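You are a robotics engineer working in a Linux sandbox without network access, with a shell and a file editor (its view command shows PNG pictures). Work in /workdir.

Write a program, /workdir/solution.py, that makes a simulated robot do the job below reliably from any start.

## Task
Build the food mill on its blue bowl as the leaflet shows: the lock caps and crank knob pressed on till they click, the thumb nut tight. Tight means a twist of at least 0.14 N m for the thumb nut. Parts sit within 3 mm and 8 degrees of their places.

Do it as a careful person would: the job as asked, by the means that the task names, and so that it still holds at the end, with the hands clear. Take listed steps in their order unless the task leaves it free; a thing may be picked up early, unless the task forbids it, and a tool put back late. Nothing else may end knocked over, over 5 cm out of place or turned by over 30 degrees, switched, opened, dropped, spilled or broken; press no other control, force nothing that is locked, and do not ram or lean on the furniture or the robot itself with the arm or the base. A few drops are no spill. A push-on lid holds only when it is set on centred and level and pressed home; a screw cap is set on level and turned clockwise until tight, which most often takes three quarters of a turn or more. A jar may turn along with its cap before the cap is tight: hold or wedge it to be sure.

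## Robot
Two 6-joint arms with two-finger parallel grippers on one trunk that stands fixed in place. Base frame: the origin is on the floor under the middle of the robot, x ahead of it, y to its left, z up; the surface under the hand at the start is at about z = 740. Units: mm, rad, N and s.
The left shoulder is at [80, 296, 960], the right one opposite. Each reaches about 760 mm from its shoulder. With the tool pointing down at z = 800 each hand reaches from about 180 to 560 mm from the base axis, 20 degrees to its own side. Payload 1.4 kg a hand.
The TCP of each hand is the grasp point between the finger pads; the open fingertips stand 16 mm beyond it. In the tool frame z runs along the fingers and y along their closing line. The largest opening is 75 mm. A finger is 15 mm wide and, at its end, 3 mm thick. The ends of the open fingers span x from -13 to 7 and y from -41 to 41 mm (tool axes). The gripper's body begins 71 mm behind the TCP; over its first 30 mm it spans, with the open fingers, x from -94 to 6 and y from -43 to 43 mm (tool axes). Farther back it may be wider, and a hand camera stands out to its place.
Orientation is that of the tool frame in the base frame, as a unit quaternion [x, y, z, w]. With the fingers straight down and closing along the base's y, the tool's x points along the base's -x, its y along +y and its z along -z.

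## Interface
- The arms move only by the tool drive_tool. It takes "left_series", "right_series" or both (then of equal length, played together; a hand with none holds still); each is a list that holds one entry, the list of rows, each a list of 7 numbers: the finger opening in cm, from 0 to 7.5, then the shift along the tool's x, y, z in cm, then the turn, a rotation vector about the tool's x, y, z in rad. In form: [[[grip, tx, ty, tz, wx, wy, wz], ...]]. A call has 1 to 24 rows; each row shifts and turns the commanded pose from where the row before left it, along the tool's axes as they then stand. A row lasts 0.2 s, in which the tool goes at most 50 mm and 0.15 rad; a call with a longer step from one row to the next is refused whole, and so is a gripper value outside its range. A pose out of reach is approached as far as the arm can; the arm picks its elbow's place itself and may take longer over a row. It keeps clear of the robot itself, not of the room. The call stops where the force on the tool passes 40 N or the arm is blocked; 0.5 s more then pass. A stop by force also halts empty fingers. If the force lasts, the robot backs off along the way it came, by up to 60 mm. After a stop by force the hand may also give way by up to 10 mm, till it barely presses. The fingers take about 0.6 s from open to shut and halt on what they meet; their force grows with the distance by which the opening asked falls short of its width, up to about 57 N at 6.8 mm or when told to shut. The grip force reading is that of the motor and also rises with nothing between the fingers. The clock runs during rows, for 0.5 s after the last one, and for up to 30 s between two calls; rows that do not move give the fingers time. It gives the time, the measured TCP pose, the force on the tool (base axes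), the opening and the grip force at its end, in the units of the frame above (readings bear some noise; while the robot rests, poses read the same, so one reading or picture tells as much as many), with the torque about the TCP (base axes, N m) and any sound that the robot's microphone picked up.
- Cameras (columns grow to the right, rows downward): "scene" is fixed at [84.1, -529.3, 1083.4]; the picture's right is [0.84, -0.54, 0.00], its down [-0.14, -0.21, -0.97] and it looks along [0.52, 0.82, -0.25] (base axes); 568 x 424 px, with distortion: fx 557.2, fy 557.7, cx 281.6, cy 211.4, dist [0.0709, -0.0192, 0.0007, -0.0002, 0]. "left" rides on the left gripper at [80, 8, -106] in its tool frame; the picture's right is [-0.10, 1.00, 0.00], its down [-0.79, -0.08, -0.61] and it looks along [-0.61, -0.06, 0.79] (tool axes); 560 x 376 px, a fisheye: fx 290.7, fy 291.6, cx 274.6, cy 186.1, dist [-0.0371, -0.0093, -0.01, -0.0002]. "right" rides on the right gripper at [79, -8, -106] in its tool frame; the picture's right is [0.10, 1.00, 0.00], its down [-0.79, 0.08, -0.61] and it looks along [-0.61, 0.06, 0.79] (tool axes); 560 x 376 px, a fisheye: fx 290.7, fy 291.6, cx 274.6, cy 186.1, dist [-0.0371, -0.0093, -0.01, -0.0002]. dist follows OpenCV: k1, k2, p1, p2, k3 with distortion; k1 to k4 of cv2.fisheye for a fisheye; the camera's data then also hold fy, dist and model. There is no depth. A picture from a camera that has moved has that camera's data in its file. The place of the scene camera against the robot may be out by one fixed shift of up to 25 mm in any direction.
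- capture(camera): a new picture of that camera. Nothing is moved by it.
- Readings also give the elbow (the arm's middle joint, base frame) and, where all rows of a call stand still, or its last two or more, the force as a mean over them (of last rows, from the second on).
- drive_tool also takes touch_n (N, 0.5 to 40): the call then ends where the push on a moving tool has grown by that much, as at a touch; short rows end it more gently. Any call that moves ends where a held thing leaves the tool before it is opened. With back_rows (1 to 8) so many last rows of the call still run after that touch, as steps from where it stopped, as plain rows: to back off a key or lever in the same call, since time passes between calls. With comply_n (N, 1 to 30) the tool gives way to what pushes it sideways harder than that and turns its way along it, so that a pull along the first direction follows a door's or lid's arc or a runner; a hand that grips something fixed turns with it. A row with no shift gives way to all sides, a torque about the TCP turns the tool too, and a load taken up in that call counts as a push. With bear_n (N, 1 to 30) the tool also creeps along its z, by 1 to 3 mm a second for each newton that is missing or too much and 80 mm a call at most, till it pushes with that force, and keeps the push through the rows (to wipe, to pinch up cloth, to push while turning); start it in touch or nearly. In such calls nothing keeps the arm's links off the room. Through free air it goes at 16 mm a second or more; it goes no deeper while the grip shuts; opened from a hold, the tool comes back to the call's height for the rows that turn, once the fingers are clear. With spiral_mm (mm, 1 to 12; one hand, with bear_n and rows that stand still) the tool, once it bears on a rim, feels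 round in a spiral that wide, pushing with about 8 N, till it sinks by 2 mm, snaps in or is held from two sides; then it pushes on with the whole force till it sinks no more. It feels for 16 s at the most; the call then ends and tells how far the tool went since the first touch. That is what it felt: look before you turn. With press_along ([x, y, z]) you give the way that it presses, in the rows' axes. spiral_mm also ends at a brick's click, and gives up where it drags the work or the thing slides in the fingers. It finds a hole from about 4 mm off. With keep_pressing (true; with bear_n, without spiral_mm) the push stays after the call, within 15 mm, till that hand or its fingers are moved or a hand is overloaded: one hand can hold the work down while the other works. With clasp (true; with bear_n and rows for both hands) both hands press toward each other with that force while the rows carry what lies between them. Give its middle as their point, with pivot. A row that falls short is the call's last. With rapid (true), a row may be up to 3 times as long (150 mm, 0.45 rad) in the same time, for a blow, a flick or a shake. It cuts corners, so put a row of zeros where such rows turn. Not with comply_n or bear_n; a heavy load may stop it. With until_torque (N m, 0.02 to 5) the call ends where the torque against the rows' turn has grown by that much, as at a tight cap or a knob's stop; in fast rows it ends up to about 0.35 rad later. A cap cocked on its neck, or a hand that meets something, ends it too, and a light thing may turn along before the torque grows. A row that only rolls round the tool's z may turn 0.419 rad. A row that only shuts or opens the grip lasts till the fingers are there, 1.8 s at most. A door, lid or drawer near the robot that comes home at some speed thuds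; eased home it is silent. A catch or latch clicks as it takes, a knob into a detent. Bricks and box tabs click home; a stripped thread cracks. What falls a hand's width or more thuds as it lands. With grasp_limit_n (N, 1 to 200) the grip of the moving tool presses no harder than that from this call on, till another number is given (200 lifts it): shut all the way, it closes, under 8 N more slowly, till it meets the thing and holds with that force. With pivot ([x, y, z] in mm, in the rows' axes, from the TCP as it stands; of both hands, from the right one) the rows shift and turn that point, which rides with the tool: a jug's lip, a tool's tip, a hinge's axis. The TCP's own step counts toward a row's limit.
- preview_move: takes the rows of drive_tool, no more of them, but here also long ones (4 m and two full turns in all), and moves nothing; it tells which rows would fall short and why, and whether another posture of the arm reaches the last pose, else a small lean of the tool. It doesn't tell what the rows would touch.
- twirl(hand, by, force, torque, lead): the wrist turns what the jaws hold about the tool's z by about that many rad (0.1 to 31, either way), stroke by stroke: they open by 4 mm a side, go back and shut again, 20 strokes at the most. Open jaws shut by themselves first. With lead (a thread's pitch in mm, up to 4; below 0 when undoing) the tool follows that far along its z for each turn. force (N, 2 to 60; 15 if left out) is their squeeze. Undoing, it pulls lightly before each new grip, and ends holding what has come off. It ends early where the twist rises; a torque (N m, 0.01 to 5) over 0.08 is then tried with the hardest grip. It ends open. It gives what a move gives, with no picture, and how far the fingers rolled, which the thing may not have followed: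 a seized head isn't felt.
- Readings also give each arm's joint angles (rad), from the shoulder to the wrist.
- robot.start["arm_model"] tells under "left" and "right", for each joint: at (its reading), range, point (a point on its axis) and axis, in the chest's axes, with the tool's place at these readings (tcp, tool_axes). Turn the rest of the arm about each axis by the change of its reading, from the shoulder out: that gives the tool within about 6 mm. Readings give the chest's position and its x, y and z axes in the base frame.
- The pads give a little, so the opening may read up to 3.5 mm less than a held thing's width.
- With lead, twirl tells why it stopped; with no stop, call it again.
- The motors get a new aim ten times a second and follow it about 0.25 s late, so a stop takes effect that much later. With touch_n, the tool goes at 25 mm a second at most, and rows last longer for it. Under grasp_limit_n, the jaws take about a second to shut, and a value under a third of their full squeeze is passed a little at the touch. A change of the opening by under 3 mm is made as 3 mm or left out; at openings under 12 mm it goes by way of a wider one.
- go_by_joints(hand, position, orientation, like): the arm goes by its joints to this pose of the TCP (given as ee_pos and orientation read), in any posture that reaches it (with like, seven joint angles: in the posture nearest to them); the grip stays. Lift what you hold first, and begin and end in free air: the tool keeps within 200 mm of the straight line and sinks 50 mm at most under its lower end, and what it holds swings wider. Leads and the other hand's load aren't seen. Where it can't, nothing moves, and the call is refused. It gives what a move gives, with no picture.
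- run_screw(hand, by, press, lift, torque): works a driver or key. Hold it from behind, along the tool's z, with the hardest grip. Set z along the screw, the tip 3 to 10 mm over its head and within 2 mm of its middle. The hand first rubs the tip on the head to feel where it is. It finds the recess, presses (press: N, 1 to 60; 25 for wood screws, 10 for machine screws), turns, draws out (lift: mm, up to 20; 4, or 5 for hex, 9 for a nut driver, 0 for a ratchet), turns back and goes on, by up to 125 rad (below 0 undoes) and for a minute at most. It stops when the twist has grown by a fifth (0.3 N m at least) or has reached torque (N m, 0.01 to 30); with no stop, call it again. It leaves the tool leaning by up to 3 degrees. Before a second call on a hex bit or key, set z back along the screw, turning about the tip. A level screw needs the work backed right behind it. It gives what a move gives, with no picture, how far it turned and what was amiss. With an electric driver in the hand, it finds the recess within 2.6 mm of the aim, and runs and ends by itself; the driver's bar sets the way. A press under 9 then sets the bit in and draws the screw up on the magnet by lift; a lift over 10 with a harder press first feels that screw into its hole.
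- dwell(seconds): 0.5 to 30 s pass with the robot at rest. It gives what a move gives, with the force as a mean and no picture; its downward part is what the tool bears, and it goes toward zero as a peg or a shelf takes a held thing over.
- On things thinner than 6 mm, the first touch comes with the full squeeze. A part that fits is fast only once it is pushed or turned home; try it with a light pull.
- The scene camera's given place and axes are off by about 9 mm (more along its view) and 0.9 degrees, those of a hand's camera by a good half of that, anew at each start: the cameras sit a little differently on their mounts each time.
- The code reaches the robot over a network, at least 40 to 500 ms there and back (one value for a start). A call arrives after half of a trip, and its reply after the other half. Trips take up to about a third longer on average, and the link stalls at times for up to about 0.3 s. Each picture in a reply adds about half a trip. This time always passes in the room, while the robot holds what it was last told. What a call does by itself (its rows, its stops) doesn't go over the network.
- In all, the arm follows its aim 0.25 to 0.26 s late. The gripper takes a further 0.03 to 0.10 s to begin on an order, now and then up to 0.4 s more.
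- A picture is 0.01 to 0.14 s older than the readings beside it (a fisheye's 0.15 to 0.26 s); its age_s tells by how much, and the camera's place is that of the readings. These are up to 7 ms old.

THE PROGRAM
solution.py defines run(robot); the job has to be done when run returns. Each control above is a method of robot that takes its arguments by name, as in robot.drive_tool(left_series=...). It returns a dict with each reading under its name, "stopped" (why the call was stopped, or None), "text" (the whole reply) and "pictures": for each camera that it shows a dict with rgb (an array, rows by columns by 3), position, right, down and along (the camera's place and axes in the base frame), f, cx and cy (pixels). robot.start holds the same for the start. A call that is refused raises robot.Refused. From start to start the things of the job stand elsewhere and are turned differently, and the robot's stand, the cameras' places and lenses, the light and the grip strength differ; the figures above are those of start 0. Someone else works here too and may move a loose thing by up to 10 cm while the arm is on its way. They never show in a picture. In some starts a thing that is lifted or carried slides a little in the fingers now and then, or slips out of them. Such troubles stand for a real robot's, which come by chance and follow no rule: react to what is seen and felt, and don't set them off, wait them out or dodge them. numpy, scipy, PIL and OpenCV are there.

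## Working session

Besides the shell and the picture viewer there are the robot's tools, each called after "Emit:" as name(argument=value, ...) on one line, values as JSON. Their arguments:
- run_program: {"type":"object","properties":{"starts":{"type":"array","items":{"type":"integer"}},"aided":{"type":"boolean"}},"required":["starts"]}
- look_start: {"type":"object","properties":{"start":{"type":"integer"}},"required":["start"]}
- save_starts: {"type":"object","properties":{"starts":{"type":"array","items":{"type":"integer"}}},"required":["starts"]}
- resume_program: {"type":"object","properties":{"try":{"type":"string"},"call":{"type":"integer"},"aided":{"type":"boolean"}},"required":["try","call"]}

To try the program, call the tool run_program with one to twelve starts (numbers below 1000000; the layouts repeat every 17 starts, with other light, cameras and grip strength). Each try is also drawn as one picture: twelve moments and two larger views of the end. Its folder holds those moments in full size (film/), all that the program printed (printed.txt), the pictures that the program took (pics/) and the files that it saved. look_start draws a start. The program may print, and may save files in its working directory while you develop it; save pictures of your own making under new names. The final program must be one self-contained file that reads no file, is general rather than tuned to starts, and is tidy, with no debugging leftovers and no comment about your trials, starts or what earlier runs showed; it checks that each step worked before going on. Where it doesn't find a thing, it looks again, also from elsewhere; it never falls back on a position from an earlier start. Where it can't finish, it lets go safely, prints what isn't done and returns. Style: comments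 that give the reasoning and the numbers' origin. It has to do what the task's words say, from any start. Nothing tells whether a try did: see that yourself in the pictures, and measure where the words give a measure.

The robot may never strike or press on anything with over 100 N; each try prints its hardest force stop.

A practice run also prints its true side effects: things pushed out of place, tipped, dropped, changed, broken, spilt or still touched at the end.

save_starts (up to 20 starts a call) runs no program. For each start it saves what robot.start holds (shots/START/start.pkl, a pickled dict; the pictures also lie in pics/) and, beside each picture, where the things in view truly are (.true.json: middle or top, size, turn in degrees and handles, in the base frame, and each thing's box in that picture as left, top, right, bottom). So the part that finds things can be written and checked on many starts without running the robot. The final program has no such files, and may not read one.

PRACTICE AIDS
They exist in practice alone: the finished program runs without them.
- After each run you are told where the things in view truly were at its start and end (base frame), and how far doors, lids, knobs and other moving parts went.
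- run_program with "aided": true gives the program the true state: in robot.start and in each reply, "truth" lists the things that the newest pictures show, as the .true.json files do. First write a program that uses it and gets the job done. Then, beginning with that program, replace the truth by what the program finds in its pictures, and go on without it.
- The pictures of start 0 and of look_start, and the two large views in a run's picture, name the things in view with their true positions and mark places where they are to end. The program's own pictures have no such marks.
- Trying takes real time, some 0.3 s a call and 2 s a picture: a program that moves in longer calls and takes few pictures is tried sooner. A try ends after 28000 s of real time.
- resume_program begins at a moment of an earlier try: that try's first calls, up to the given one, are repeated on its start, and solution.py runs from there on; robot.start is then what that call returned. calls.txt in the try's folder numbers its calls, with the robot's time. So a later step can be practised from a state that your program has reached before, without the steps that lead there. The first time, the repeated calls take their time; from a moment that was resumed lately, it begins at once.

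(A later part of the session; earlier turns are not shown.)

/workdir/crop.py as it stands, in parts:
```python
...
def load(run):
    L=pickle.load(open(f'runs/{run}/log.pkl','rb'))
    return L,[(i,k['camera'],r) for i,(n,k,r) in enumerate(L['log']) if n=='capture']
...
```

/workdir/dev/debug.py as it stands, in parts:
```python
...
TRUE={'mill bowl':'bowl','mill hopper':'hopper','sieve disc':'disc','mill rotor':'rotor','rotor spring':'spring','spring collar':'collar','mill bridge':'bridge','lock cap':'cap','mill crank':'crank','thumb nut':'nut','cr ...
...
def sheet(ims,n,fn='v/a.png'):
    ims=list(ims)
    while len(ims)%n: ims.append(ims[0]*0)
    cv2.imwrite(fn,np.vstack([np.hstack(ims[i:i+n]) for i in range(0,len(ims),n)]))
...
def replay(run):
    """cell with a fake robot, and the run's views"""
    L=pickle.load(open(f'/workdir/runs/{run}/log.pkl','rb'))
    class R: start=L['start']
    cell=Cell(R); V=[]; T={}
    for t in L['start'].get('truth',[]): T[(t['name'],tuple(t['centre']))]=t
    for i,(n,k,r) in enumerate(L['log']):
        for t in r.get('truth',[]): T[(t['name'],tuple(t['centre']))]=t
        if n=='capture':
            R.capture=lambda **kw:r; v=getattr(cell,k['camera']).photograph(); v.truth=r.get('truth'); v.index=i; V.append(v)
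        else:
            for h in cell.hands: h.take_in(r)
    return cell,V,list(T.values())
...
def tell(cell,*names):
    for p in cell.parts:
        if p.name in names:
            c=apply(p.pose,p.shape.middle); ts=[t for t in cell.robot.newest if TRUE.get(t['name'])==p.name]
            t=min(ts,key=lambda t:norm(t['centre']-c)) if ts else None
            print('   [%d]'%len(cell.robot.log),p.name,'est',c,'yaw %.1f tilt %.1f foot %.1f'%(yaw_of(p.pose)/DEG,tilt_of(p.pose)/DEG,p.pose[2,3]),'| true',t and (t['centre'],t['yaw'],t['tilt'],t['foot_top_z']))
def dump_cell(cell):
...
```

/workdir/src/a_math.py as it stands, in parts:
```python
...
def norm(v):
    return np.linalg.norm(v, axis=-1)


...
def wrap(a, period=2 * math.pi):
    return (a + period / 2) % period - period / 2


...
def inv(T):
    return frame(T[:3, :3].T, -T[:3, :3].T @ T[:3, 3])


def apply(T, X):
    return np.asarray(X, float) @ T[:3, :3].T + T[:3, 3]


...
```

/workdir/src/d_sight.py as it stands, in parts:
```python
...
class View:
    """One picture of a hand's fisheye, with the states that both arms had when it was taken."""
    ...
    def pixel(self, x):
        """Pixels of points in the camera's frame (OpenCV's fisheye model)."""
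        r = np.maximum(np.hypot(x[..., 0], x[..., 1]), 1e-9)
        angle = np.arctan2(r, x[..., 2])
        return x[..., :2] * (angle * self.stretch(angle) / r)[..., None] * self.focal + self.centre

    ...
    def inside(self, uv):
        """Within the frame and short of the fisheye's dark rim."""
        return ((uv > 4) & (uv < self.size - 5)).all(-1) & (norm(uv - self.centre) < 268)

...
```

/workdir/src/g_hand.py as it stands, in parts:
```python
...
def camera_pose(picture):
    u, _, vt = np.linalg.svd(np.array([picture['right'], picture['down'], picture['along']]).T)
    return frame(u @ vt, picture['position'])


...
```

```bash
cd /workdir; cat mock.py; cat lib.py; ls runs; cat t30.py; cat dev/x4.py dev/x6.py
```

```text
# kinematic stand-in: perfect tracking, no contact, vision always agrees
import sys,json,os,traceback
src=open('/workdir/solution.py').read(); exec(compile(src,'solution.py','exec'))
from scipy.spatial.transform import Rotation as Rot
def layout(s):
    import glob
    T={}
    for f in glob.glob(f'/workdir/shots/{s}/pics/*.true.json'):
        for t in json.load(open(f))['things']: T[(t['name'],tuple(t['centre']))]=t
    if os.path.exists(f'/workdir/layouts/{s}.json'):
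        for t in json.load(open(f'/workdir/layouts/{s}.json')): T[(t['name'],tuple(t['centre']))]=t
    return list(T.values())
class Fake:
    class Refused(Exception): pass
    def __init__(s,n):
        s.start=pickle.load(open(f'/workdir/shots/{n}/start.pkl','rb')); s.start['truth']=layout(n); s.last={k:v for k,v in s.start.items() if k not in('pictures','arm_model')}; s.K={};s.T={};s.q={};s.M={}
        for side in('left','right'):
            s.K[side]=Chain(s.start['arm_model'][side],np.array(s.start['chest position'])); s.T[side]=frame(quaternion_matrix(s.start[side+'_orientation']),s.start[side+'_ee_pos'])
            s.q[side]=np.array(s.start[side+'_joint angles'])[JOINTS]; s.M[side]=inv(s.T[side])@camera_pose(s.start['pictures'][side])
    def preview_move(s,**k): return dict(text='every row')
    def drive_tool(s,**k):
        for side in('left','right'):
            rows=k.get(side+'_series',[[]])[0]; assert len(rows)<=24
            for r in rows:
                assert 0<=r[0]<=7.5 and norm(r[1:4])<5 and norm(r[4:])<.15,r
                s.T[side]=s.T[side]@pose_of(np.array(r[1:])*(10,10,10,1,1,1)); s.q[side]=s.K[side].solve(s.T[side],s.q[side]); assert s.K[side].room(s.q[side])>-0.02
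                s.last[side+'_opening']=r[0]*10
            s.last.update({side+'_ee_pos':s.T[side][:3,3],side+'_orientation':Rot.from_matrix(s.T[side][:3,:3]).as_quat(),side+'_joint angles':np.insert(s.q[side],2,0)})
        return dict(s.last,stopped=None,text='')
    def capture(s,camera):
        C=s.T[camera]@s.M[camera]; return dict(pictures={camera:dict(s.start['pictures'][camera],right=C[:3,0],down=C[:3,1],along=C[:3,2],position=C[:3,3])})
class F: good=True; match=1.; seen=1.; X=[]
Cell.measure=lambda self,view,things:{t:F for t in things}
Cell.measure_fingers=lambda s,v:F
film=lambda c:None
if __name__=='__main__':
    os.makedirs('/tmp/mock',exist_ok=True); os.chdir('/tmp/mock')
    for n in sys.argv[1:]:
        t0=time.time(); print('=== layout',n)
        try: run(Fake(int(n)))
        except Exception: traceback.print_exc(limit=-3)
        print('cpu %.0f s'%(time.time()-t0))
import os; os.environ["OMP_NUM_THREADS"]=os.environ["OPENBLAS_NUM_THREADS"]="1"
import glob
for _f in sorted(glob.glob('/workdir/src/*.py'))+['/workdir/dev/debug.py']: exec(compile(open(_f).read(),_f,'exec'))
002_start1
003_start0
004_start0
005_start0
006_start0
006_start11
006_start8
007_start1
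007_start2
007_start3
007_start4
007_start5
007_start7
008_start0
009_start0
010_start0
011_start0
012_start0
013_start0
014_start0
015_start0
016_start0
017_start0
018_start0
019_start0
020_start0
021_start0
022_start0
023_start17
023_start18
023_start19
023_start20
023_start21
023_start22
023_start23
023_start24
023_start25
024_start26
024_start27
024_start28
024_start29
024_start30
024_start31
024_start32
024_start33
from t23 import *
R=[]; hexs=[]
for run in RUNS+['005_start0','006_start0','006_start8','006_start11']:
    cell,V,T=calibrated(run); p=cell.part('knob')
    for v in V:
        f=cell.fit(v,p,p.shape,cell.screens(v,[p]))
        if f.seen<0.9 or f.scale>1.35 or len(f.X)<10: continue
        eye=inv(f.pose)[:3,3]; end=0 if eye[2]<15 else 1; face=np.array([0,0,31.5*end]); c=abs(unit(eye-face)[2])
        if c<0.25: continue
        g=lambda rs: v.sample(v.light,v.pixel(apply(f.pose,np.vstack([sample_circle(0,0,face[2],r,1)[0] for r in rs])))[None]).mean()
        cc=v.pixel(apply(f.pose,face)); r=int(22/f.scale)
        R.append((end,c,f.scale,g((1,2.2))/g((6.5,8)),f.match,cv2.resize(cv2.getRectSubPix(np.uint8(255*(v.rgb[:,:,::-1]/255)**.7),(2*r,2*r),tuple(cc)),(100,100),interpolation=cv2.INTER_CUBIC)))
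    c=cell.part('crank')
    for v in V:
        f=cell.fit(v,c,c.shape,cell.screens(v,[c]))
        if f.seen>.9 and f.scale<.95 and f.match>.7:
            g=np.stack([*np.meshgrid(np.linspace(-14,14,100),np.linspace(14,-14,100)),np.full((100,100),10)],-1)
            hexs.append((f.scale,v.sample(v.rgb,v.pixel(apply(f.pose,g)))[:,:,::-1]))
R.sort(key=lambda r:(r[0],-r[1])); ims=[]
for e,c,s,q,m,im in R:
    cv2.putText(im,'%s%.2f q%.2f'%('BS'[e],c,q),(0,10),0,.38,(255,255,255)); ims.append(im)
hexs.sort(key=lambda h:h[0]); sheet(ims+[h[1] for h in hexs[:8]],14)
def over(P,part,parent,goals,rise,engage,see):
    cell=P.cell; L,R=cell.hands
    goal=P.fetch(part,goals,rise)
    rel=inv(parent.pose)@goal; G=lambda: parent.pose@rel; key=lambda:L.load.local[:3,3]
    cell.travel(L,P.tool_for(L,raised(G(),rise))); cell.look(L,see+[part])
    watch(cell,part.pose[:3,3]-10*UP,see+[part],pitch=66)
    L.line(P.tool_for(L,raised(G(),engage+6))); cell.look(L,see+[part]); L.settle(P.tool_for(L,raised(G(),engage+3)),key(),0.5); cell.look(R,see+[part]); tell(cell,part.name)
    return G
def press(hand,goal,force,rows=6):
    r=hand.drive([],rows,bear_n=force,press_along=(hand.pose[:3,:3].T@-UP).tolist())
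    print('  press',force,'at',apply(inv(goal()),hand.load.pose[:3,3]),'F',hand.force,r['clock'],extra(r),[k for k in r if 'sound' in k or 'heard' in k])
def run(robot):
    cell=begin(robot,'/workdir/runs/012_start0/ck_bridge.pkl'); P=Porter(cell); L,R=cell.hands; B=cell.belief
    try:
        bowl,hop,disc,rotor,spring,collar,bridge,crank=[cell.part(n) for n in('bowl','hopper','disc','rotor','spring','collar','bridge','crank')]
        B.put(spring,rotor,rotor.pose@shift(z=34),spreads(.5,.5)); B.loosen(rotor,spreads((1,1,.1),.7)); B.loosen(bowl,spreads((1,1,.01),.01))
        for cap,sg in zip([p for p in cell.parts if p.name=='cap'],(1,-1)):
            G=over(P,cap,hop,[hop.pose@shift(sg*73.3,0,81)],35,12,[hop])
            z=lower(P,L,G,(12,9,6))
            if z>9: z=spiral(L,G)
            for f in (8,15,25): press(L,G,f)
            cell.look(R,[hop,cap]); tell(cell,'cap','bridge')
            P.release(L,hop,10,40); B.loosen(cap,spreads(1.5,1.5)); cell.look(L,[hop,cap]); cell.look(R,[hop,cap]); tell(cell,'cap','bridge','hopper')
            P.park(R); checkpoint(cell,'cap%d'%sg)
        G=over(P,crank,rotor,[rotor.pose@frame(rot_z(k*60*DEG),(0,0,77)) for k in range(6)],45,22,[rotor]); tell(cell,'rotor')
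        checkpoint(cell,'crank_over')
        z=lower(P,L,G,(20,16,12,9,6,3,0,-2),touch_n=8)
        cell.look(R,[rotor,crank]); tell(cell,'crank','rotor')
        P.release(L,rotor,10,40); B.loosen(crank,spreads(1.5,3)); cell.look(L,[rotor,crank]); cell.look(R,[rotor,crank]); tell(cell,'crank','rotor')
        P.park(R); checkpoint(cell,'crank')
    finally: cell.robot.save()
def about(point,a): return shift(*point)@frame(rot_z(a))@shift(*-point)
def arc(hand,T0,point,a0,a1,dz0=0,dz1=0,step=6*DEG):
    n=math.ceil(abs(a1-a0)/step); q=hand.state.q; path=[]
    for i in range(1,n+1):
        q=hand.reach(raised(about(point,a0+(a1-a0)*i/n)@T0,dz0+(dz1-dz0)*i/n),q,1*DEG); assert q is not None,i
        path.append(q)
    return path
def run(robot):
    cell=begin(robot,'/workdir/runs/014_start0/ck_nut_down.pkl'); P=Porter(cell); L,R=cell.hands; B=cell.belief
    try:
        bowl,hop,disc,rotor,spring,collar,bridge,crank,nut,knob=[cell.part(n) for n in('bowl','hopper','disc','rotor','spring','collar','bridge','crank','nut','knob')]
        watch(cell,nut.pose[:3,3],[crank,nut],dist=280,pitch=66)
        grip=inv(nut.local); c=nut.pose[:3,3].copy(); T0=L.pose
        print('aside',wrap(yaw_of(T0)+math.pi-L.heading_to(c))/DEG)
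        a=0
        for k in range(4):
            for b in ((-25,-50) if k==0 else (0,-50)):
                path=arc(L,T0,c,a,b*DEG,-2-k*.3,-2-k*.3); a=b*DEG; print(L.allowed(path))
                r=L.drive(path,2); print(' stroke',k,b,'F',L.force,'T',L.torque,'z',nut.pose[:3,3],r['clock'],extra(r))
                R.photograph(); tell(cell,'rotor','crank','nut')
            L.set_grip(36); L.drive([],1)
            R.photograph(); tell(cell,'rotor','crank','nut')
            L.follow(arc(L,T0,c,a,40*DEG)); a=40*DEG
            L.settle(about(c,a)@T0,(0,0,12),1.0); L.set_grip(0,grasp_limit_n=30); L.drive([],1)
        R.photograph(); tell(cell,'rotor','crank','nut')
    finally: cell.robot.save()
```

View /workdir/start0/pics/000_scene.png

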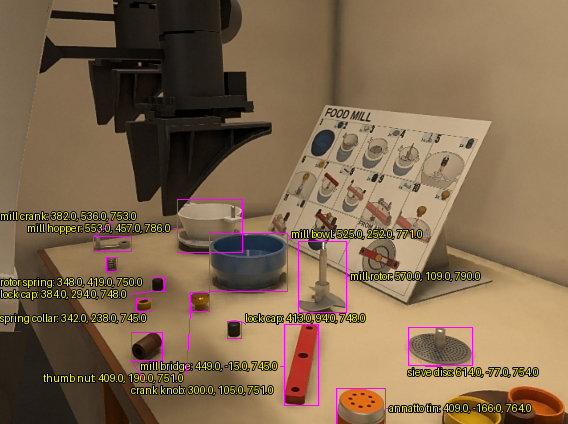

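```bash
cd /workdir; cut -c1-190 runs/012_start0/printed.txt | grep -v "^   \[" | head -70; cut -c1-170 runs/011_start0/printed.txt | tail -22
```

```text
rotor plan 1.1 pitch 21.999999999999996
  pick miss [ 0.1  -0.14  1.23]
  opening 10.1 width 11
  in hand 0.7466828227043152 0.6115107913669064 [ 1.64  0.23  0.51  0.08 -1.33  0.01]
CHECKPOINT rotor_over call 163
  lower 26 at [ 0.48 -1.19 25.94] F [ 3.48 -0.27 -1.21] lag [1.   0.73 3.  ] 
  lower 23 at [ 0.09 -0.1  24.15] F [ 2.17 -0.36 -1.02] lag [1.01 0.87 1.85] 
  lower 20 at [ 0.83  0.44 21.44] F [ 1.87 -0.07 -0.69] lag [0.22 1.01 0.39] 
  lower 13.443688568986545 at [ 0.29  0.37 15.25] F [ 0.08  0.07 -0.17] lag [ 0.    0.75 -1.44] 
  lower 10.721844284493272 at [1.19 0.35 9.36] F [-1.95  0.21 -0.98] lag [-1.04  1.2  -0.08] 
  lower 3 at [-0.74 -0.18  4.87] F [-0.13  0.16 -0.3 ] lag [-0.57  0.95 -1.97] 
  lower 0 at [-0.7   0.24 -0.11] F [-0.28 -0.22 -0.57] lag [-0.24  0.51 -1.85] 
  lower -3 at [-0.63  0.16 -1.61] F [-3.17  0.21  3.74] lag [ 0.1   0.17 -3.24] 
CHECKPOINT rotor call 179
spring plan 4.2 pitch 21.999999999999996
  pick miss [-0.31 -0.13 -0.36]
  opening 14.7 width 15
  in hand 0.7948132753372192 0.6170212765957447 [ 1.05  0.07  0.46 -0.22 -1.46 -0.01]
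CHECKPOINT spring_over call 210
  lower 64 at [-1.62  0.2  63.94] F [-1.98  0.08  0.24] lag [ 0.13 -0.06  1.49] 
  lower 61 at [-1.72  0.06 61.84] F [-0.86  0.21  0.54] lag [ 1.73 -0.61  0.68] 
  lower 58 at [-0.18  0.9  56.32] F [ 1.14 -0.4   0.85] lag [ 1.71 -1.46  2.38] 
  lower 48.321584583934055 at [ 0.23  0.26 50.12] F [-0.26 -0.03  0.96] lag [ 1.67 -1.61  0.57] 
  lower 28.160792291967027 at [ 0.22  0.03 39.54] F [-5.12  0.54 23.7 ] lag [  1.78  -1.54 -10.85] 
  lower 3 at [ 3.14  0.68 38.73] F [-4.9  0.9 14. ] lag [-0.  0.  0.] ['stops so far: 1, the hardest at 46 N', 'stopped in row 8 (left hand): the force on the tool passed its limit at 46 N (
  lower 0 at [ 4.41  0.94 38.23] F [-5.   0.5 14.6] lag [-0.  0.  0.] ['stops so far: 2, the hardest at 47 N', 'stopped in row 9 (left hand): the force on the tool passed its limit at 47 N (
  lower -3 at [ 4.78  1.24 38.12] F [-4.1  0.4 14.1] lag [-0.  0.  0.] ['stops so far: 3, the hardest at 47 N', 'stopped in row 8 (left hand): the force on the tool passed its limit at 44 N 
CHECKPOINT spring call 226
collar plan 4.2 pitch 21.999999999999996
  pick miss [-0.1   0.58 -1.29]
  opening 20.2 width 22
  in hand 0.7359133958816528 0.6831683168316832 [ 0.17 -0.21  0.18 -0.09  0.55 -0.07]
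CHECKPOINT collar_over call 253
  lower 44 at [ 0.65  0.82 44.53] F [-2.92  0.07 -0.18] lag [ 2.21 -1.21  3.06] ['stops so far: 3, the hardest at 47 N']
  lower 41 at [-0.86 -0.52 40.74] F [ 1.12 -0.13  0.87] lag [ 3.12 -1.29  3.32] ['stops so far: 3, the hardest at 47 N']
  lower 38 at [-0.26 -0.27 36.53] F [-0.58  0.06  0.37] lag [ 3.42 -1.27  4.8 ] ['stops so far: 3, the hardest at 47 N']
  lower 28.525521904744323 at [ 0.94  0.48 31.31] F [ 0.3  -0.18  0.94] lag [ 2.52 -1.15  1.98] ['stops so far: 3, the hardest at 47 N']
  lower 18.26276095237216 at [ 0.79 -0.63 18.31] F [-0.3   0.01  1.06] lag [ 2.3  -0.21  1.88] ['stops so far: 3, the hardest at 47 N']
  lower 3 at [-0.72 -0.12  3.22] F [-0.31 -0.61  1.42] lag [ 2.99 -0.56  1.64] ['stops so far: 3, the hardest at 47 N']
  lower 0 at [-0.12 -0.34 -0.99] F [-1.78 -0.06  1.66] lag [ 3.23 -0.41  2.61] ['stops so far: 3, the hardest at 47 N']
  lower -3 at [-0.12 -0.1  -1.49] F [ 0.5  -0.09  5.89] lag [ 3.37 -0.46  1.09] ['stops so far: 3, the hardest at 47 N']
CHECKPOINT collar call 269
bridge plan 7.1 pitch 21.999999999999996
  pick miss [-0.56 -0.27 -0.57]
  opening 20.0 width 22
  in hand 0.7803261280059814 0.777027027027027 [-0.73 -0.07 -0.11 -0.1  -0.03  0.12]
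CHECKPOINT bridge_over call 299
  lower 22 at [-1.68  0.14 20.95] F [ 4.14 -0.25 -0.41] lag [-0.56  0.65  2.29] ['stops so far: 3, the hardest at 47 N']
  lower 19 at [-0.7   0.59 20.85] F [-2.56  0.11 -0.95] lag [0.11 0.14 0.42] ['stops so far: 3, the hardest at 47 N']
  lower 16 at [-1.27  0.02 15.97] F [0.75 0.2  0.32] lag [1.28 0.33 0.46] ['stops so far: 3, the hardest at 47 N']
  lower 7.969707283139883 at [-0.47  0.2   8.98] F [-0.4   0.46  0.68] lag [ 1.75  0.22 -0.53] ['stops so far: 3, the hardest at 47 N']
  lower 7.984853641569941 at [-0.16  0.92  8.56] F [0.16 0.43 0.87] lag [ 2.01 -0.68 -1.11] ['stops so far: 3, the hardest at 47 N']
  lower 3 at [-0.21  0.02  2.56] F [-0.03  0.08  1.11] lag [ 2.16 -0.69 -0.69] ['stops so far: 3, the hardest at 47 N']
  lower 0 at [-0.18  0.36  1.17] F [-0.2   0.21  0.87] lag [ 2.32 -1.   -1.86] ['stops so far: 3, the hardest at 47 N']
  lower -3 at [-0.08  0.14 -1.33] F [-0.12  0.27  9.19] lag [ 2.35 -1.1  -3.52] ['stops so far: 3, the hardest at 47 N']
CHECKPOINT bridge call 315
CHECKPOINT hopper call 46
disc ferry right 2.7 pitch 29.99999999999999 [340.  20. 740.]
  pick miss [ 0.56 -0.1  -1.16]
  opening 10.6 width 11
  in hand 0.854705274105072 0.7853107344632768 [ 0.74 -0.97  0.44 -0.42 -0.42  0.03]
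  set down at [340.79  22.04 741.  ] 0.552811801716687
disc plan 1.6 pitch 21.999999999999996
  pick miss [-0.4  -0.66  0.45]
  opening 10.8 width 11
  in hand 0.683683454990387 0.7457627118644068 [ 0.68  0.36  0.62  1.18 -1.68 -0.03]
   [76] disc est [343.69  21.99 786.07] yaw -89.1 tilt 2.1 foot 771.8 | true ([344.0, 23.0, 785.0], -90.0, 0, [770.0, 800.0])
   [78] hopper est [524.64 251.81 830.58] yaw -171.5 tilt 0.4 foot 784.6 | true ([525.0, 252.0, 830.0], -172.0, 0, [784.0, 877.0])
   [78] disc est [524.92 253.32 889.26] yaw -51.0 tilt 0.7 foot 875.0 | true ([525.0, 253.0, 889.0], -52.0, 2, [872.0, 905.0])
  lower 10 miss [-0.35 -1.1  12.68] F [-0.17  0.    0.21] lag [ 0.38  2.19 -1.34] None None
  lower 5 miss [-0.1  -0.34  5.  ] F [-0.78  0.31  0.27] lag [ 0.6   2.32 -1.34] None None
  lower 1 miss [-0.18  0.71  1.11] F [-0.05 -0.43  0.18] lag [ 0.13  1.76 -1.45] None None
  lower -2 miss [1.42 0.31 0.42] F [-1.29  0.02  3.32] lag [-0.95  2.71 -3.87] None None
  lower -5 miss [-0.51  0.75 -1.99] F [-1.42 -0.23 13.57] lag [-1.18  1.87 -6.88] None None
   [94] bowl est [524.87 252.75 770.94] yaw -91.1 tilt 0.1 foot 739.9 | true ([525.0, 252.0, 771.0], -91.0, 0, [740.0, 802.0])
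   [94] hopper est [524.64 251.98 830.4 ] yaw -171.4 tilt 0.2 foot 784.4 | true ([525.0, 252.0, 830.0], -172.0, 0, [784.0, 877.0])
   [94] disc est [523.57 252.2  803.48] yaw -51.3 tilt 1.4 foot 789.2 | true ([526.0, 252.0, 801.0], -53.0, 0, [787.0, 816.0])
CHECKPOINT disc call 94
```

```bash
cd /workdir; cat > t31.py <<'E'
from lib import *
import json
for s in range(17):
    T={}
    for f in glob.glob(f'shots/{s}/pics/*.true.json'):
        for t in json.load(open(f))['things']: T[(t['name'],tuple(t['centre']))]=t
    T=list(T.values()); lf=[t for t in T if 'leaf' in t['name']]
    far=sorted([t for t in T if t['name'] in TRUE],key=lambda t:-t['centre'][0])[:2]
    print(s,[(t['centre'],t['size'],t['yaw']) for t in lf],[(TRUE[t['name']],t['centre'][:2]) for t in far])
print([(t['name'],t['centre'],t['size']) for t in T if t['name'] not in TRUE])
E
python t31.py
```

```text
0 [] [('disc', [614.0, -77.0]), ('rotor', [570.0, 109.0])]
1 [] [('disc', [661.0, -114.0]), ('hopper', [565.0, 402.0])]
2 [] [('disc', [653.0, -117.0]), ('rotor', [598.0, 11.0])]
3 [] [('disc', [715.0, -166.0]), ('rotor', [639.0, -33.0])]
4 [] [('disc', [636.0, -104.0]), ('hopper', [624.0, 386.0])]
5 [] [('disc', [656.0, -142.0]), ('rotor', [609.0, 1.0])]
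6 [] [('rotor', [632.0, -22.0]), ('disc', [615.0, -153.0])]
7 [] [('disc', [574.0, -86.0]), ('hopper', [546.0, 453.0])]
8 [] [('disc', [570.0, -169.0]), ('rotor', [564.0, -33.0])]
9 [] [('disc', [587.0, -210.0]), ('hopper', [518.0, 280.0])]
10 [] [('disc', [607.0, -200.0]), ('rotor', [528.0, -111.0])]
11 [] [('disc', [640.0, -144.0]), ('rotor', [603.0, 1.0])]
12 [] [('disc', [656.0, -167.0]), ('cap', [588.0, 1.0])]
13 [] [('disc', [639.0, -139.0]), ('rotor', [593.0, -14.0])]
14 [] [('disc', [642.0, -178.0]), ('hopper', [554.0, 319.0])]
15 [] [('hopper', [573.0, 341.0]), ('rotor', [550.0, -85.0])]
16 [] [('rotor', [584.0, 15.0]), ('nut', [561.0, -130.0])]
[('green tin lid', [321.0, -395.0, 746.0], [47.0, 47.0, 13.0]), ('chili tin', [406.0, -397.0, 764.0], [43.0, 43.0, 48.0]), ('orange tin lid', [322.0, -315.0, 746.0], [47.0, 47.0, 13.0]), ('spacer tube', [318.0, -615.0, 765.0], [20.0, 20.0, 50.0])]
```

```bash
cd /workdir; cut -c1-230 runs/021_start0/printed.txt | head -40; cut -c1-200 runs/022_start0/printed.txt | head -30; cat > t32.py <<'E'
from lib import *
for run in sorted(glob.glob('runs/02[34]_*')):
    L=pickle.load(open(run+'/log.pkl','rb'))['log']
    F=np.array([r.get(s+'_mean force') for n,k,r in L for s in('left','right') if n=='drive_tool' and s+'_series' in k and s+'_mean force' in r])
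    if len(F): print(run[-7:],np.median(np.abs(F),0),np.abs(F).max(0),end=' | ')
L=pickle.load(open('runs/022_start0/log.pkl','rb'))['log']; print()
for i,(n,k,r) in enumerate(L):
    if n=='capture': print(i,[(t['name'][-5:],t['yaw']) for t in r['truth'] if t['name'] in('mill rotor','mill crank','thumb nut','sieve disc','mill hopper','mill bowl')])
E
python t32.py
```

```text
     nut -162.0 nut-rotor -151.0 disc -117.0 hop 157.0 [530.0, 261.0, 890.0] 0
  ask 0 F [ 2.82 -0.85  0.26] T [0.02 0.06 0.02] [522.68 254.9  903.3 ]
0 0 turned -80.0 Tz [0.04 0.06 0.06 0.04 0.07 0.08 0.06 0.11] 0.06520545140796116 Fz [ 2.6  1.7  2.6  0.6  0.9  0.4 -0.2  1.2] 
     nut 119.0 nut-rotor -152.0 disc -121.0 hop 156.0 [532.0, 259.0, 891.0] 1
  ask 51.02 F [-0.31 -0.91 34.19] T [ 0.18 -0.27 -0.03] [517.34 255.02 889.79]
32 0 turned -80.0 Tz [0.37 0.34 0.33 0.33 0.29 0.36 0.31 0.34] 0.3326616017516452 Fz [32.8 33.4 34.1 33.5 32.5 32.2 32.2 31.7] 
     nut 46.0 nut-rotor -160.0 disc -122.0 hop 156.0 [533.0, 261.0, 890.0] 0
Traceback (most recent call last):
  File "solution.py", line 1475, in run
    L.drive([L.reach(F(a),L.state.q)],2); L.set_grip(36); L.follow(arc(L,F,a,0.001)); L.settle(F(0),pt,1); L.set_grip(0); L.drive([],1)
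    ~~~~~~~^^^^^^^^^^^^^^^^^^^^^^^^^^^^^
  File "solution.py", line 892, in drive
    reply = self.cell.call('drive_tool', **self.series(chunk), **options)
  File "solution.py", line 972, in call
    reply = getattr(self.robot, control)(**arguments)
  File "solution.py", line 1333, in f
    r=getattr(s.robot,name)(**kw); s.count+=1
Refused: row 1 steps farther than a row can; nothing moved
   [5] hopper est [529.64 260.72 830.11] yaw 156.8 tilt 0.1 foot 784.1 | true ([531.0, 260.0, 830.0], 157.0, 0, [784.0, 877.0])
   [5] crank est [530.51 238.2  881.88] yaw -89.2 tilt 0.3 foot 869.2 | true ([530.0, 237.0, 881.0], -88.0, 0, [868.0, 895.0])
   [5] nut est [530.21 261.03 890.26] yaw -0.2 tilt 0.2 foot 879.5 | true ([530.0, 261.0, 890.0], -162.0, 0, [879.0, 901.0])
6.7
[-1.89 -6.36  5.9 ]
   [14] hopper est [532.14 258.16 830.24] yaw 157.5 tilt 0.2 foot 784.2 | true ([533.0, 259.0, 830.0], 162.0, 0, [784.0, 877.0])
   [14] crank est [510.46 264.57 882.74] yaw 161.0 tilt 0.3 foot 870.1 | true ([512.0, 265.0, 881.0], 161.0, 0, [868.0, 895.0])
CHECKPOINT swung call 827
knob plan 4.7 pitch 60.00000000000001
  pick miss [ 0.54  0.26 -0.65]
  opening 20.9 width 22.0
  in hand 1.0 0.6825396825396826 [ 0.18 -0.19 -0.89 -0.04 -0.1   0.01]
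   [34] knob est [488.24 273.22 914.7 ] yaw -18.6 tilt 0.1 foot 899.0 | true ([488.0, 274.0, 915.0], 164.0, 1, [898.0, 931.0])
CHECKPOINT knob_over call 862
  lower 17 at [-0.16  1.35 16.77] F [-0.31  0.03  1.12] lag [ 1.04 -2.36 -0.36] 
  lower 13 at [-0.03 -0.2  13.48] F [-0.53 -0.06  1.23] lag [ 1.06 -2.17 -0.84] 
  lower 9 at [-0.02  0.12  8.59] F [-0.52 -0.09  1.01] lag [ 0.95 -2.25 -0.43] 
  lower 6 at [0.03 0.19 6.01] F [ 0.23 -0.34  1.37] lag [ 0.84 -2.43 -0.44] 
  lower 3 at [-0.09  0.87  2.91] F [ 0.13 -0.07  1.35] lag [ 0.61 -3.3  -0.35] 
  lower 0 at [ 0.7  -1.31  0.43] F [-0.44  0.32  1.61] lag [ 0.36 -1.85 -0.77] 
press 0 [0.04 1.43 1.23] [ 0.09 -0.72 -0.5 ] 
press 6 [-1.96 -0.17 -1.69] [0.75 0.16 2.78] 
press 12 [-3.86  0.82 -3.92] [-1.27  0.3   7.  ] 
press 18 [-5.75  1.08 -5.81] [-0.84 -0.24 10.74] 
press 24 [-6.24  0.91 -8.23] [-1.86 -0.59 12.98] ['heard: snap']
   [46] crank est [512.39 264.6  881.98] yaw 161.4 tilt 0.3 foot 869.1 | true ([509.0, 266.0, 880.0], 162.0, 4, [865.0, 896.0])
   [46] knob est [483.36 275.03 882.21] yaw -18.3 tilt 1.5 foot 866.5 | true ([486.0, 273.0, 888.0], 164.0, 1, [871.0, 904.0])
   [50] hopper est [532.87 258.26 830.07] yaw 158.8 tilt 0.2 foot 784.1 | true ([532.0, 259.0, 830.0], 164.0, 0, [784.0, 877.0])
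   [50] crank est [512.44 264.61 881.95] yaw 161.5 tilt 0.4 foot 869.1 | true ([511.0, 264.0, 881.0], 166.0, 1, [868.0, 895.0])
   [50] knob est [483.47 275.   882.26] yaw -18.3 tilt 1.5 foot 866.5 | true ([487.0, 270.0, 890.0], 168.0, 1, [874.0, 906.0])
start17 [2.04 0.81 0.62] [4.19 2.25 0.76] | start18 [2.16 0.81 0.58] [4.01 3.13 1.03] | start19 [1.77 1.1  0.38] [3.58 2.47 0.83] | start20 [1.94 0.68 0.59] [3.94 2.44 0.85] | start21 [2.12 0.53 0.59] [3.88 2.36 1.05] | start22 [2.1  0.8  0.49] [4.01 2.6  0.75] | start23 [1.62 0.43 0.46] [3.73 2.33 0.74] | start24 [1.88 0.68 0.4 ] [3.45 2.45 0.51] | start25 [2.23 0.8  0.46] [4.27 1.59 0.96] | start26 [2.21 0.78 0.47] [ 3.97 17.14 10.41] | start27 [ 1.68 18.8  11.27] [ 1.68 18.8  11.27] | start28 [1.89 0.66 0.41] [4.06 2.76 0.91] | start29 [2.12 0.88 0.31] [3.33 2.65 0.94] | start30 [2.18 0.68 0.35] [4.08 2.93 0.96] | start31 [2.   0.87 0.57] [4.02 2.33 0.93] | start32 [ 0.5  20.33 13.27] [ 0.5  20.33 13.27] | start33 [1.54 0.6  0.36] [3.98 2.71 0.67] | 
4 [(' bowl', -102.0), ('opper', 157.0), (' disc', -117.0), ('rotor', -11.0), ('crank', -88.0), ('b nut', -162.0)]
6 [(' bowl', -102.0), ('opper', 157.0), (' disc', -117.0), ('rotor', -11.0), ('crank', -88.0), ('b nut', -162.0)]
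13 [(' bowl', -102.0), ('opper', 162.0), ('rotor', -117.0), ('crank', 161.0), ('b nut', 92.0)]
15 [(' bowl', -102.0), ('opper', 162.0), ('crank', 161.0), ('b nut', 92.0)]
17 [(' bowl', -102.0), ('opper', 162.0), ('crank', 161.0), ('b nut', 92.0)]
23 [(' bowl', -102.0), ('opper', 162.0), ('crank', 161.0), ('b nut', 92.0)]
26 [(' bowl', -102.0), ('opper', 162.0), ('crank', 161.0), ('b nut', 92.0)]
28 [(' bowl', -102.0), ('opper', 162.0), ('rotor', -117.0), ('crank', 161.0), ('b nut', 92.0)]
30 [(' bowl', -102.0), ('opper', 162.0), ('rotor', -117.0), ('crank', 161.0), ('b nut', 92.0)]
33 [(' bowl', -102.0), ('opper', 162.0), ('rotor', -117.0), ('crank', 161.0), ('b nut', 92.0)]
45 [(' bowl', -102.0), ('opper', 162.0), ('rotor', -118.0), ('crank', 162.0), ('b nut', 91.0)]
49 [(' bowl', -102.0), ('opper', 164.0), ('rotor', -117.0), ('crank', 166.0), ('b nut', 92.0)]
```

```bash
cd /workdir; cat > t33.py <<'E'
from lib import *
out=[]
for run in ['004_start0','005_start0','006_start0','006_start8','006_start11','012_start0','014_start0','008_start0','009_start0']:
    try: L=pickle.load(open(f'runs/{run}/log.pkl','rb'))['log']
    except Exception as e: print(run,e); continue
    for i,e in enumerate(L):
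        n,k,r=e[:3]
        if n!='capture' or not r.get('truth'): continue
        ts=[t for t in r['truth'] if t['name']=='mill rotor']
        if not ts: continue
        t=ts[0]; pic=r['pictures'][k['camera']]; C=camera_pose(pic); P=np.array([*t['centre'][:2],t['foot_top_z'][0]+82])
        x=apply(inv(C),P); v=View(pic,None,None); uv=v.pixel(x)
        if v.inside(uv): out.append((norm(x),run,i,uv,v.rgb))
out.sort(key=lambda o:o[0]); ims=[]
for d,run,i,uv,rgb in out[:12]:
    im=cv2.resize(cv2.getRectSubPix(np.ascontiguousarray(rgb[:,:,::-1]),(90,90),tuple(uv)),(360,360),interpolation=cv2.INTER_CUBIC); cv2.putText(im,'%s %d %.0f'%(run[:3],i,d),(2,14),0,.5,(0,0,255)); ims.append(im)
sheet(ims,4)
E
python t33.py
```

```text
008_start0 [Errno 2] No such file or directory: 'runs/008_start0/log.pkl'
```

View /workdir/v/a.png

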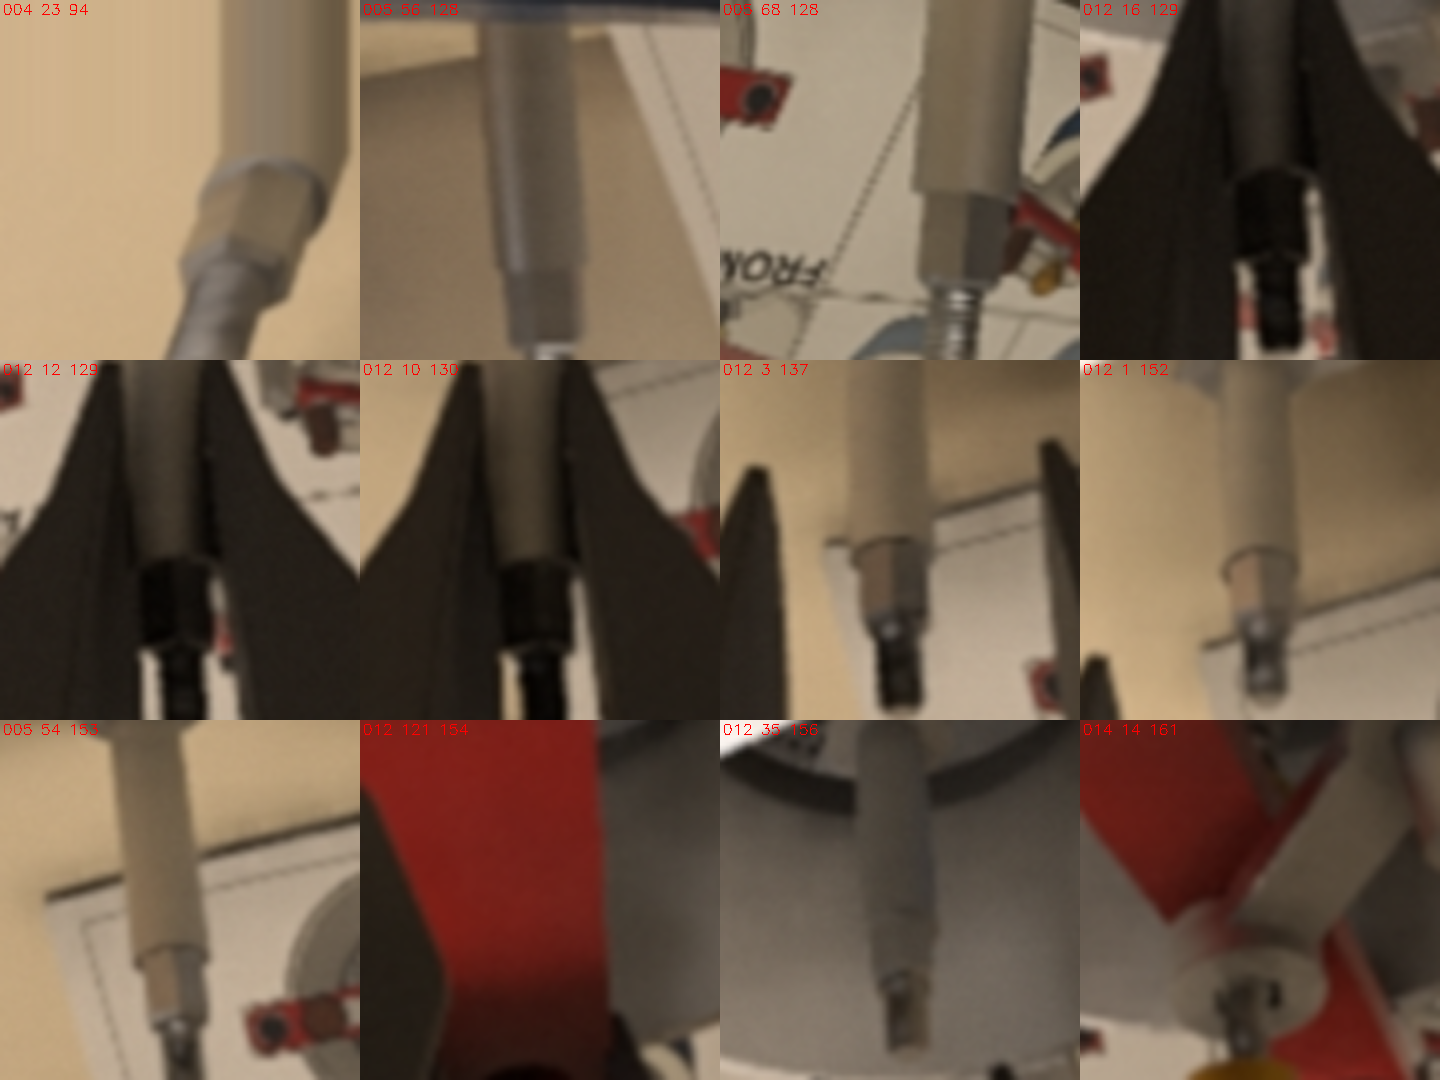

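```bash
cd /workdir; cat > t34.py <<'E'
from lib import *
for run in ['014','015','016','017','018','019','020','021']:
    try: L=pickle.load(open(f'runs/{run}_start0/log.pkl','rb'))['log']
    except Exception as e: print(run,e); continue
    s=[]
    for i,(n,k,r) in enumerate(L):
        if n!='capture': continue
        t={t['name']:t for t in r['truth']}
        if 'mill crank' in t and t['mill crank']['centre'][2]>850:
            g=lambda n:t[n]['yaw'] if n in t else np.nan
            e='%.0f,%.0f,%.0f(%.0f)t%d z%s'%(g('mill rotor'),g('mill crank'),g('thumb nut'),wrap(g('mill crank')-g('mill rotor'),60),t['mill crank']['tilt'],t['thumb nut']['foot_top_z'][0] if 'thumb nut' in t else '')
            if not s or s[-1][1]!=e: s.append((i,e))
    print(run,' | '.join('%d:%s'%x for x in s))
E
python t34.py; grep stroke runs/016_start0/printed.txt | cut -c1-130 | awk 'NR%3==0'
```

```text
014 1:-38,142,179(0)t8 z740.0 | 8:-38,142,179(0)t8 z771.0 | 10:-38,142,159(0)t8 z914.0 | 14:-38,142,157(0)t8 z893.0 | 19:-38,142,157(0)t8 z890.0 | 27:-38,142,157(0)t8 z885.0
015 1:-38,142,158(0)t8 z885.0 | 3:-42,138,133(0)t8 z885.0 | 5:-42,138,108(0)t8 z885.0 | 15:-44,135,69(-1)t8 z885.0 | 17:-46,134,19(0)t8 z885.0 | 25:-46,134,-20(0)t8 z884.0 | 27:-46,133,-70(-1)t8 z884.0 | 30:-46,134,-70(0)t8 z884.0 | 35:-47,133,-109(0)t8 z884.0 | 37:-47,133,-159(0)t8 z884.0
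016 1:-38,142,158(0)t8 z885.0 | 27:-98,82,51(0)t8 z884.0 | 55:-174,9,-105(3)t4 z883.0 | 86:79,-81,113(20)t0 z881.0 | 112:79,-81,-22(20)t0 z880.0 | 128:78,-82,89(20)t0 z879.0 | 137:79,-81,-35(20)t0 z879.0 | 146:-16,-84,-161(-8)t1 z879.0 | 155:-141,-84,71(-3)t1 z879.0 | 164:92,-84,-56(4)t1 z879.0 | 173:-37,-85,176(12)t1 z879.0 | 181:-160,-85,49(15)t1 z879.0 | 189:77,-83,-74(20)t0 z879.0 | 197:-48,-86,161(22)t0 z879.0 | 205:-172,-87,37(25)t2 z879.0 | 213:65,-81,-86(-26)t0 z879.0 | 221:-62,-82,146(-20)t0 z879.0 | 229:171,-84,20(-15)t1 z879.0 | 237:45,-85,-106(-10)t1 z879.0 | 245:-82,-86,126(-4)t1 z879.0 | 253:151,-89,0(0)t1 z879.0 | 262:24,-88,-127(8)t1 z879.0 | 270:-102,-87,107(15)t1 z879.0 | 278:131,-90,-21(19)t0 z879.0 | 287:6,-92,-145(22)t2 z879.0 | 295:-118,-88,91(-30)t0 z879.0 | 302:116,-86,-36(-22)t0 z879.0 | 310:-10,-89,-162(-19)t0 z879.0 | 315:-11,-89,-162(-18)t0 z879.0
017 2:-11,-88,-162(-17)t0 z879.0 | 6:-37,-115,172(-18)t1 z879.0 | 8:-38,-115,171(-17)t1 z879.0 | 10:-64,-140,145(-16)t3 z880.0 | 12:-65,-141,144(-16)t7 z882.0 | 14:-98,-170,113(-12)t21 z880.0 | 16:-102,-173,109(-11)t26 z878.0 | 18:-140,-175,74(25)t46 z859.0
018 
019 2:-11,-88,-162(-17)t0 z879.0 | 4:-33,-110,176(-17)t1 z879.0 | 8:-56,-133,153(-17)t1 z879.0 | 11:-80,-157,129(-17)t1 z879.0 | 14:-100,-177,105(-17)t1 z879.0 | 19:-122,162,81(-16)t1 z879.0
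020 2:-11,-88,-162(-17)t0 z879.0
021 2:-11,-88,-162(-17)t0 z879.0 | 11:-89,-166,119(-17)t1 z879.0 | 30:-154,130,46(-16)t1 z879.0
 stroke 2 129 337 F [-3.9 -1.6  0.4] T [-0.02 -0.03  0.02] FR [-0.2  0.   0.1] 599.4 
 stroke 5 129 724 F [-3.9  0.2  0. ] T [-0.01  0.    0.05] FR [0.  0.2 0.3] 645.5 
 stroke 8 129 1111 F [-4.7 -0.6 -1.8] T [0.02 0.04 0.05] FR [-0.1 -0.1  0.5] 696.3 
 stroke 11 129 1498 F [-4.6 -0.9 -2.3] T [ 0.05 -0.02  0.03] FR [-1.1 -0.6  0.5] 746.5 
 stroke 14 128 1883 F [-3.3  0.5  0.2] T [-0.02  0.02  0.03] FR [-0.3  0.2 -0.2] 793.4 
 stroke 17 129 2270 F [-2.8 -0.8 -2.6] T [0.03 0.   0.07] FR [-0.7  0.1  1.2] 842.6 
 stroke 20 129 2657 F [-4.8 -0.5 -2.6] T [ 0.07 -0.02  0.06] FR [-1.3 -0.1  0. ] 899.5 
 stroke 23 129 3045 F [-3.  -1.5 -0.8] T [-0.07  0.01  0.07] FR [-0.2 -0.1  0.2] 958.7 
 stroke 26 128 3431 F [-2.8  0.4  0.3] T [-0.03  0.09  0.14] FR [-0.4 -0.8  0.9] 1015.3 
 stroke 29 129 3817 F [-2.2  0.5  1.8] T [-0.02  0.05  0.08] FR [ 0.1 -0.2  0.1] 1072.9 
 stroke 32 129 4203 F [-0.9  1.2  4.4] T [0.   0.12 0.1 ] FR [-0.1  0.5  0.1] 1130.4 
 stroke 35 129 4590 F [-3.6 -0.3 -2.5] T [ 0.01 -0.01  0.03] FR [-0.7 -0.4  0.4] 1186.4 
 stroke 38 129 4975 F [2.  0.8 4.2] T [0.09 0.03 0.04] FR [-0.6  0.2  0.8] 1242.2 
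```

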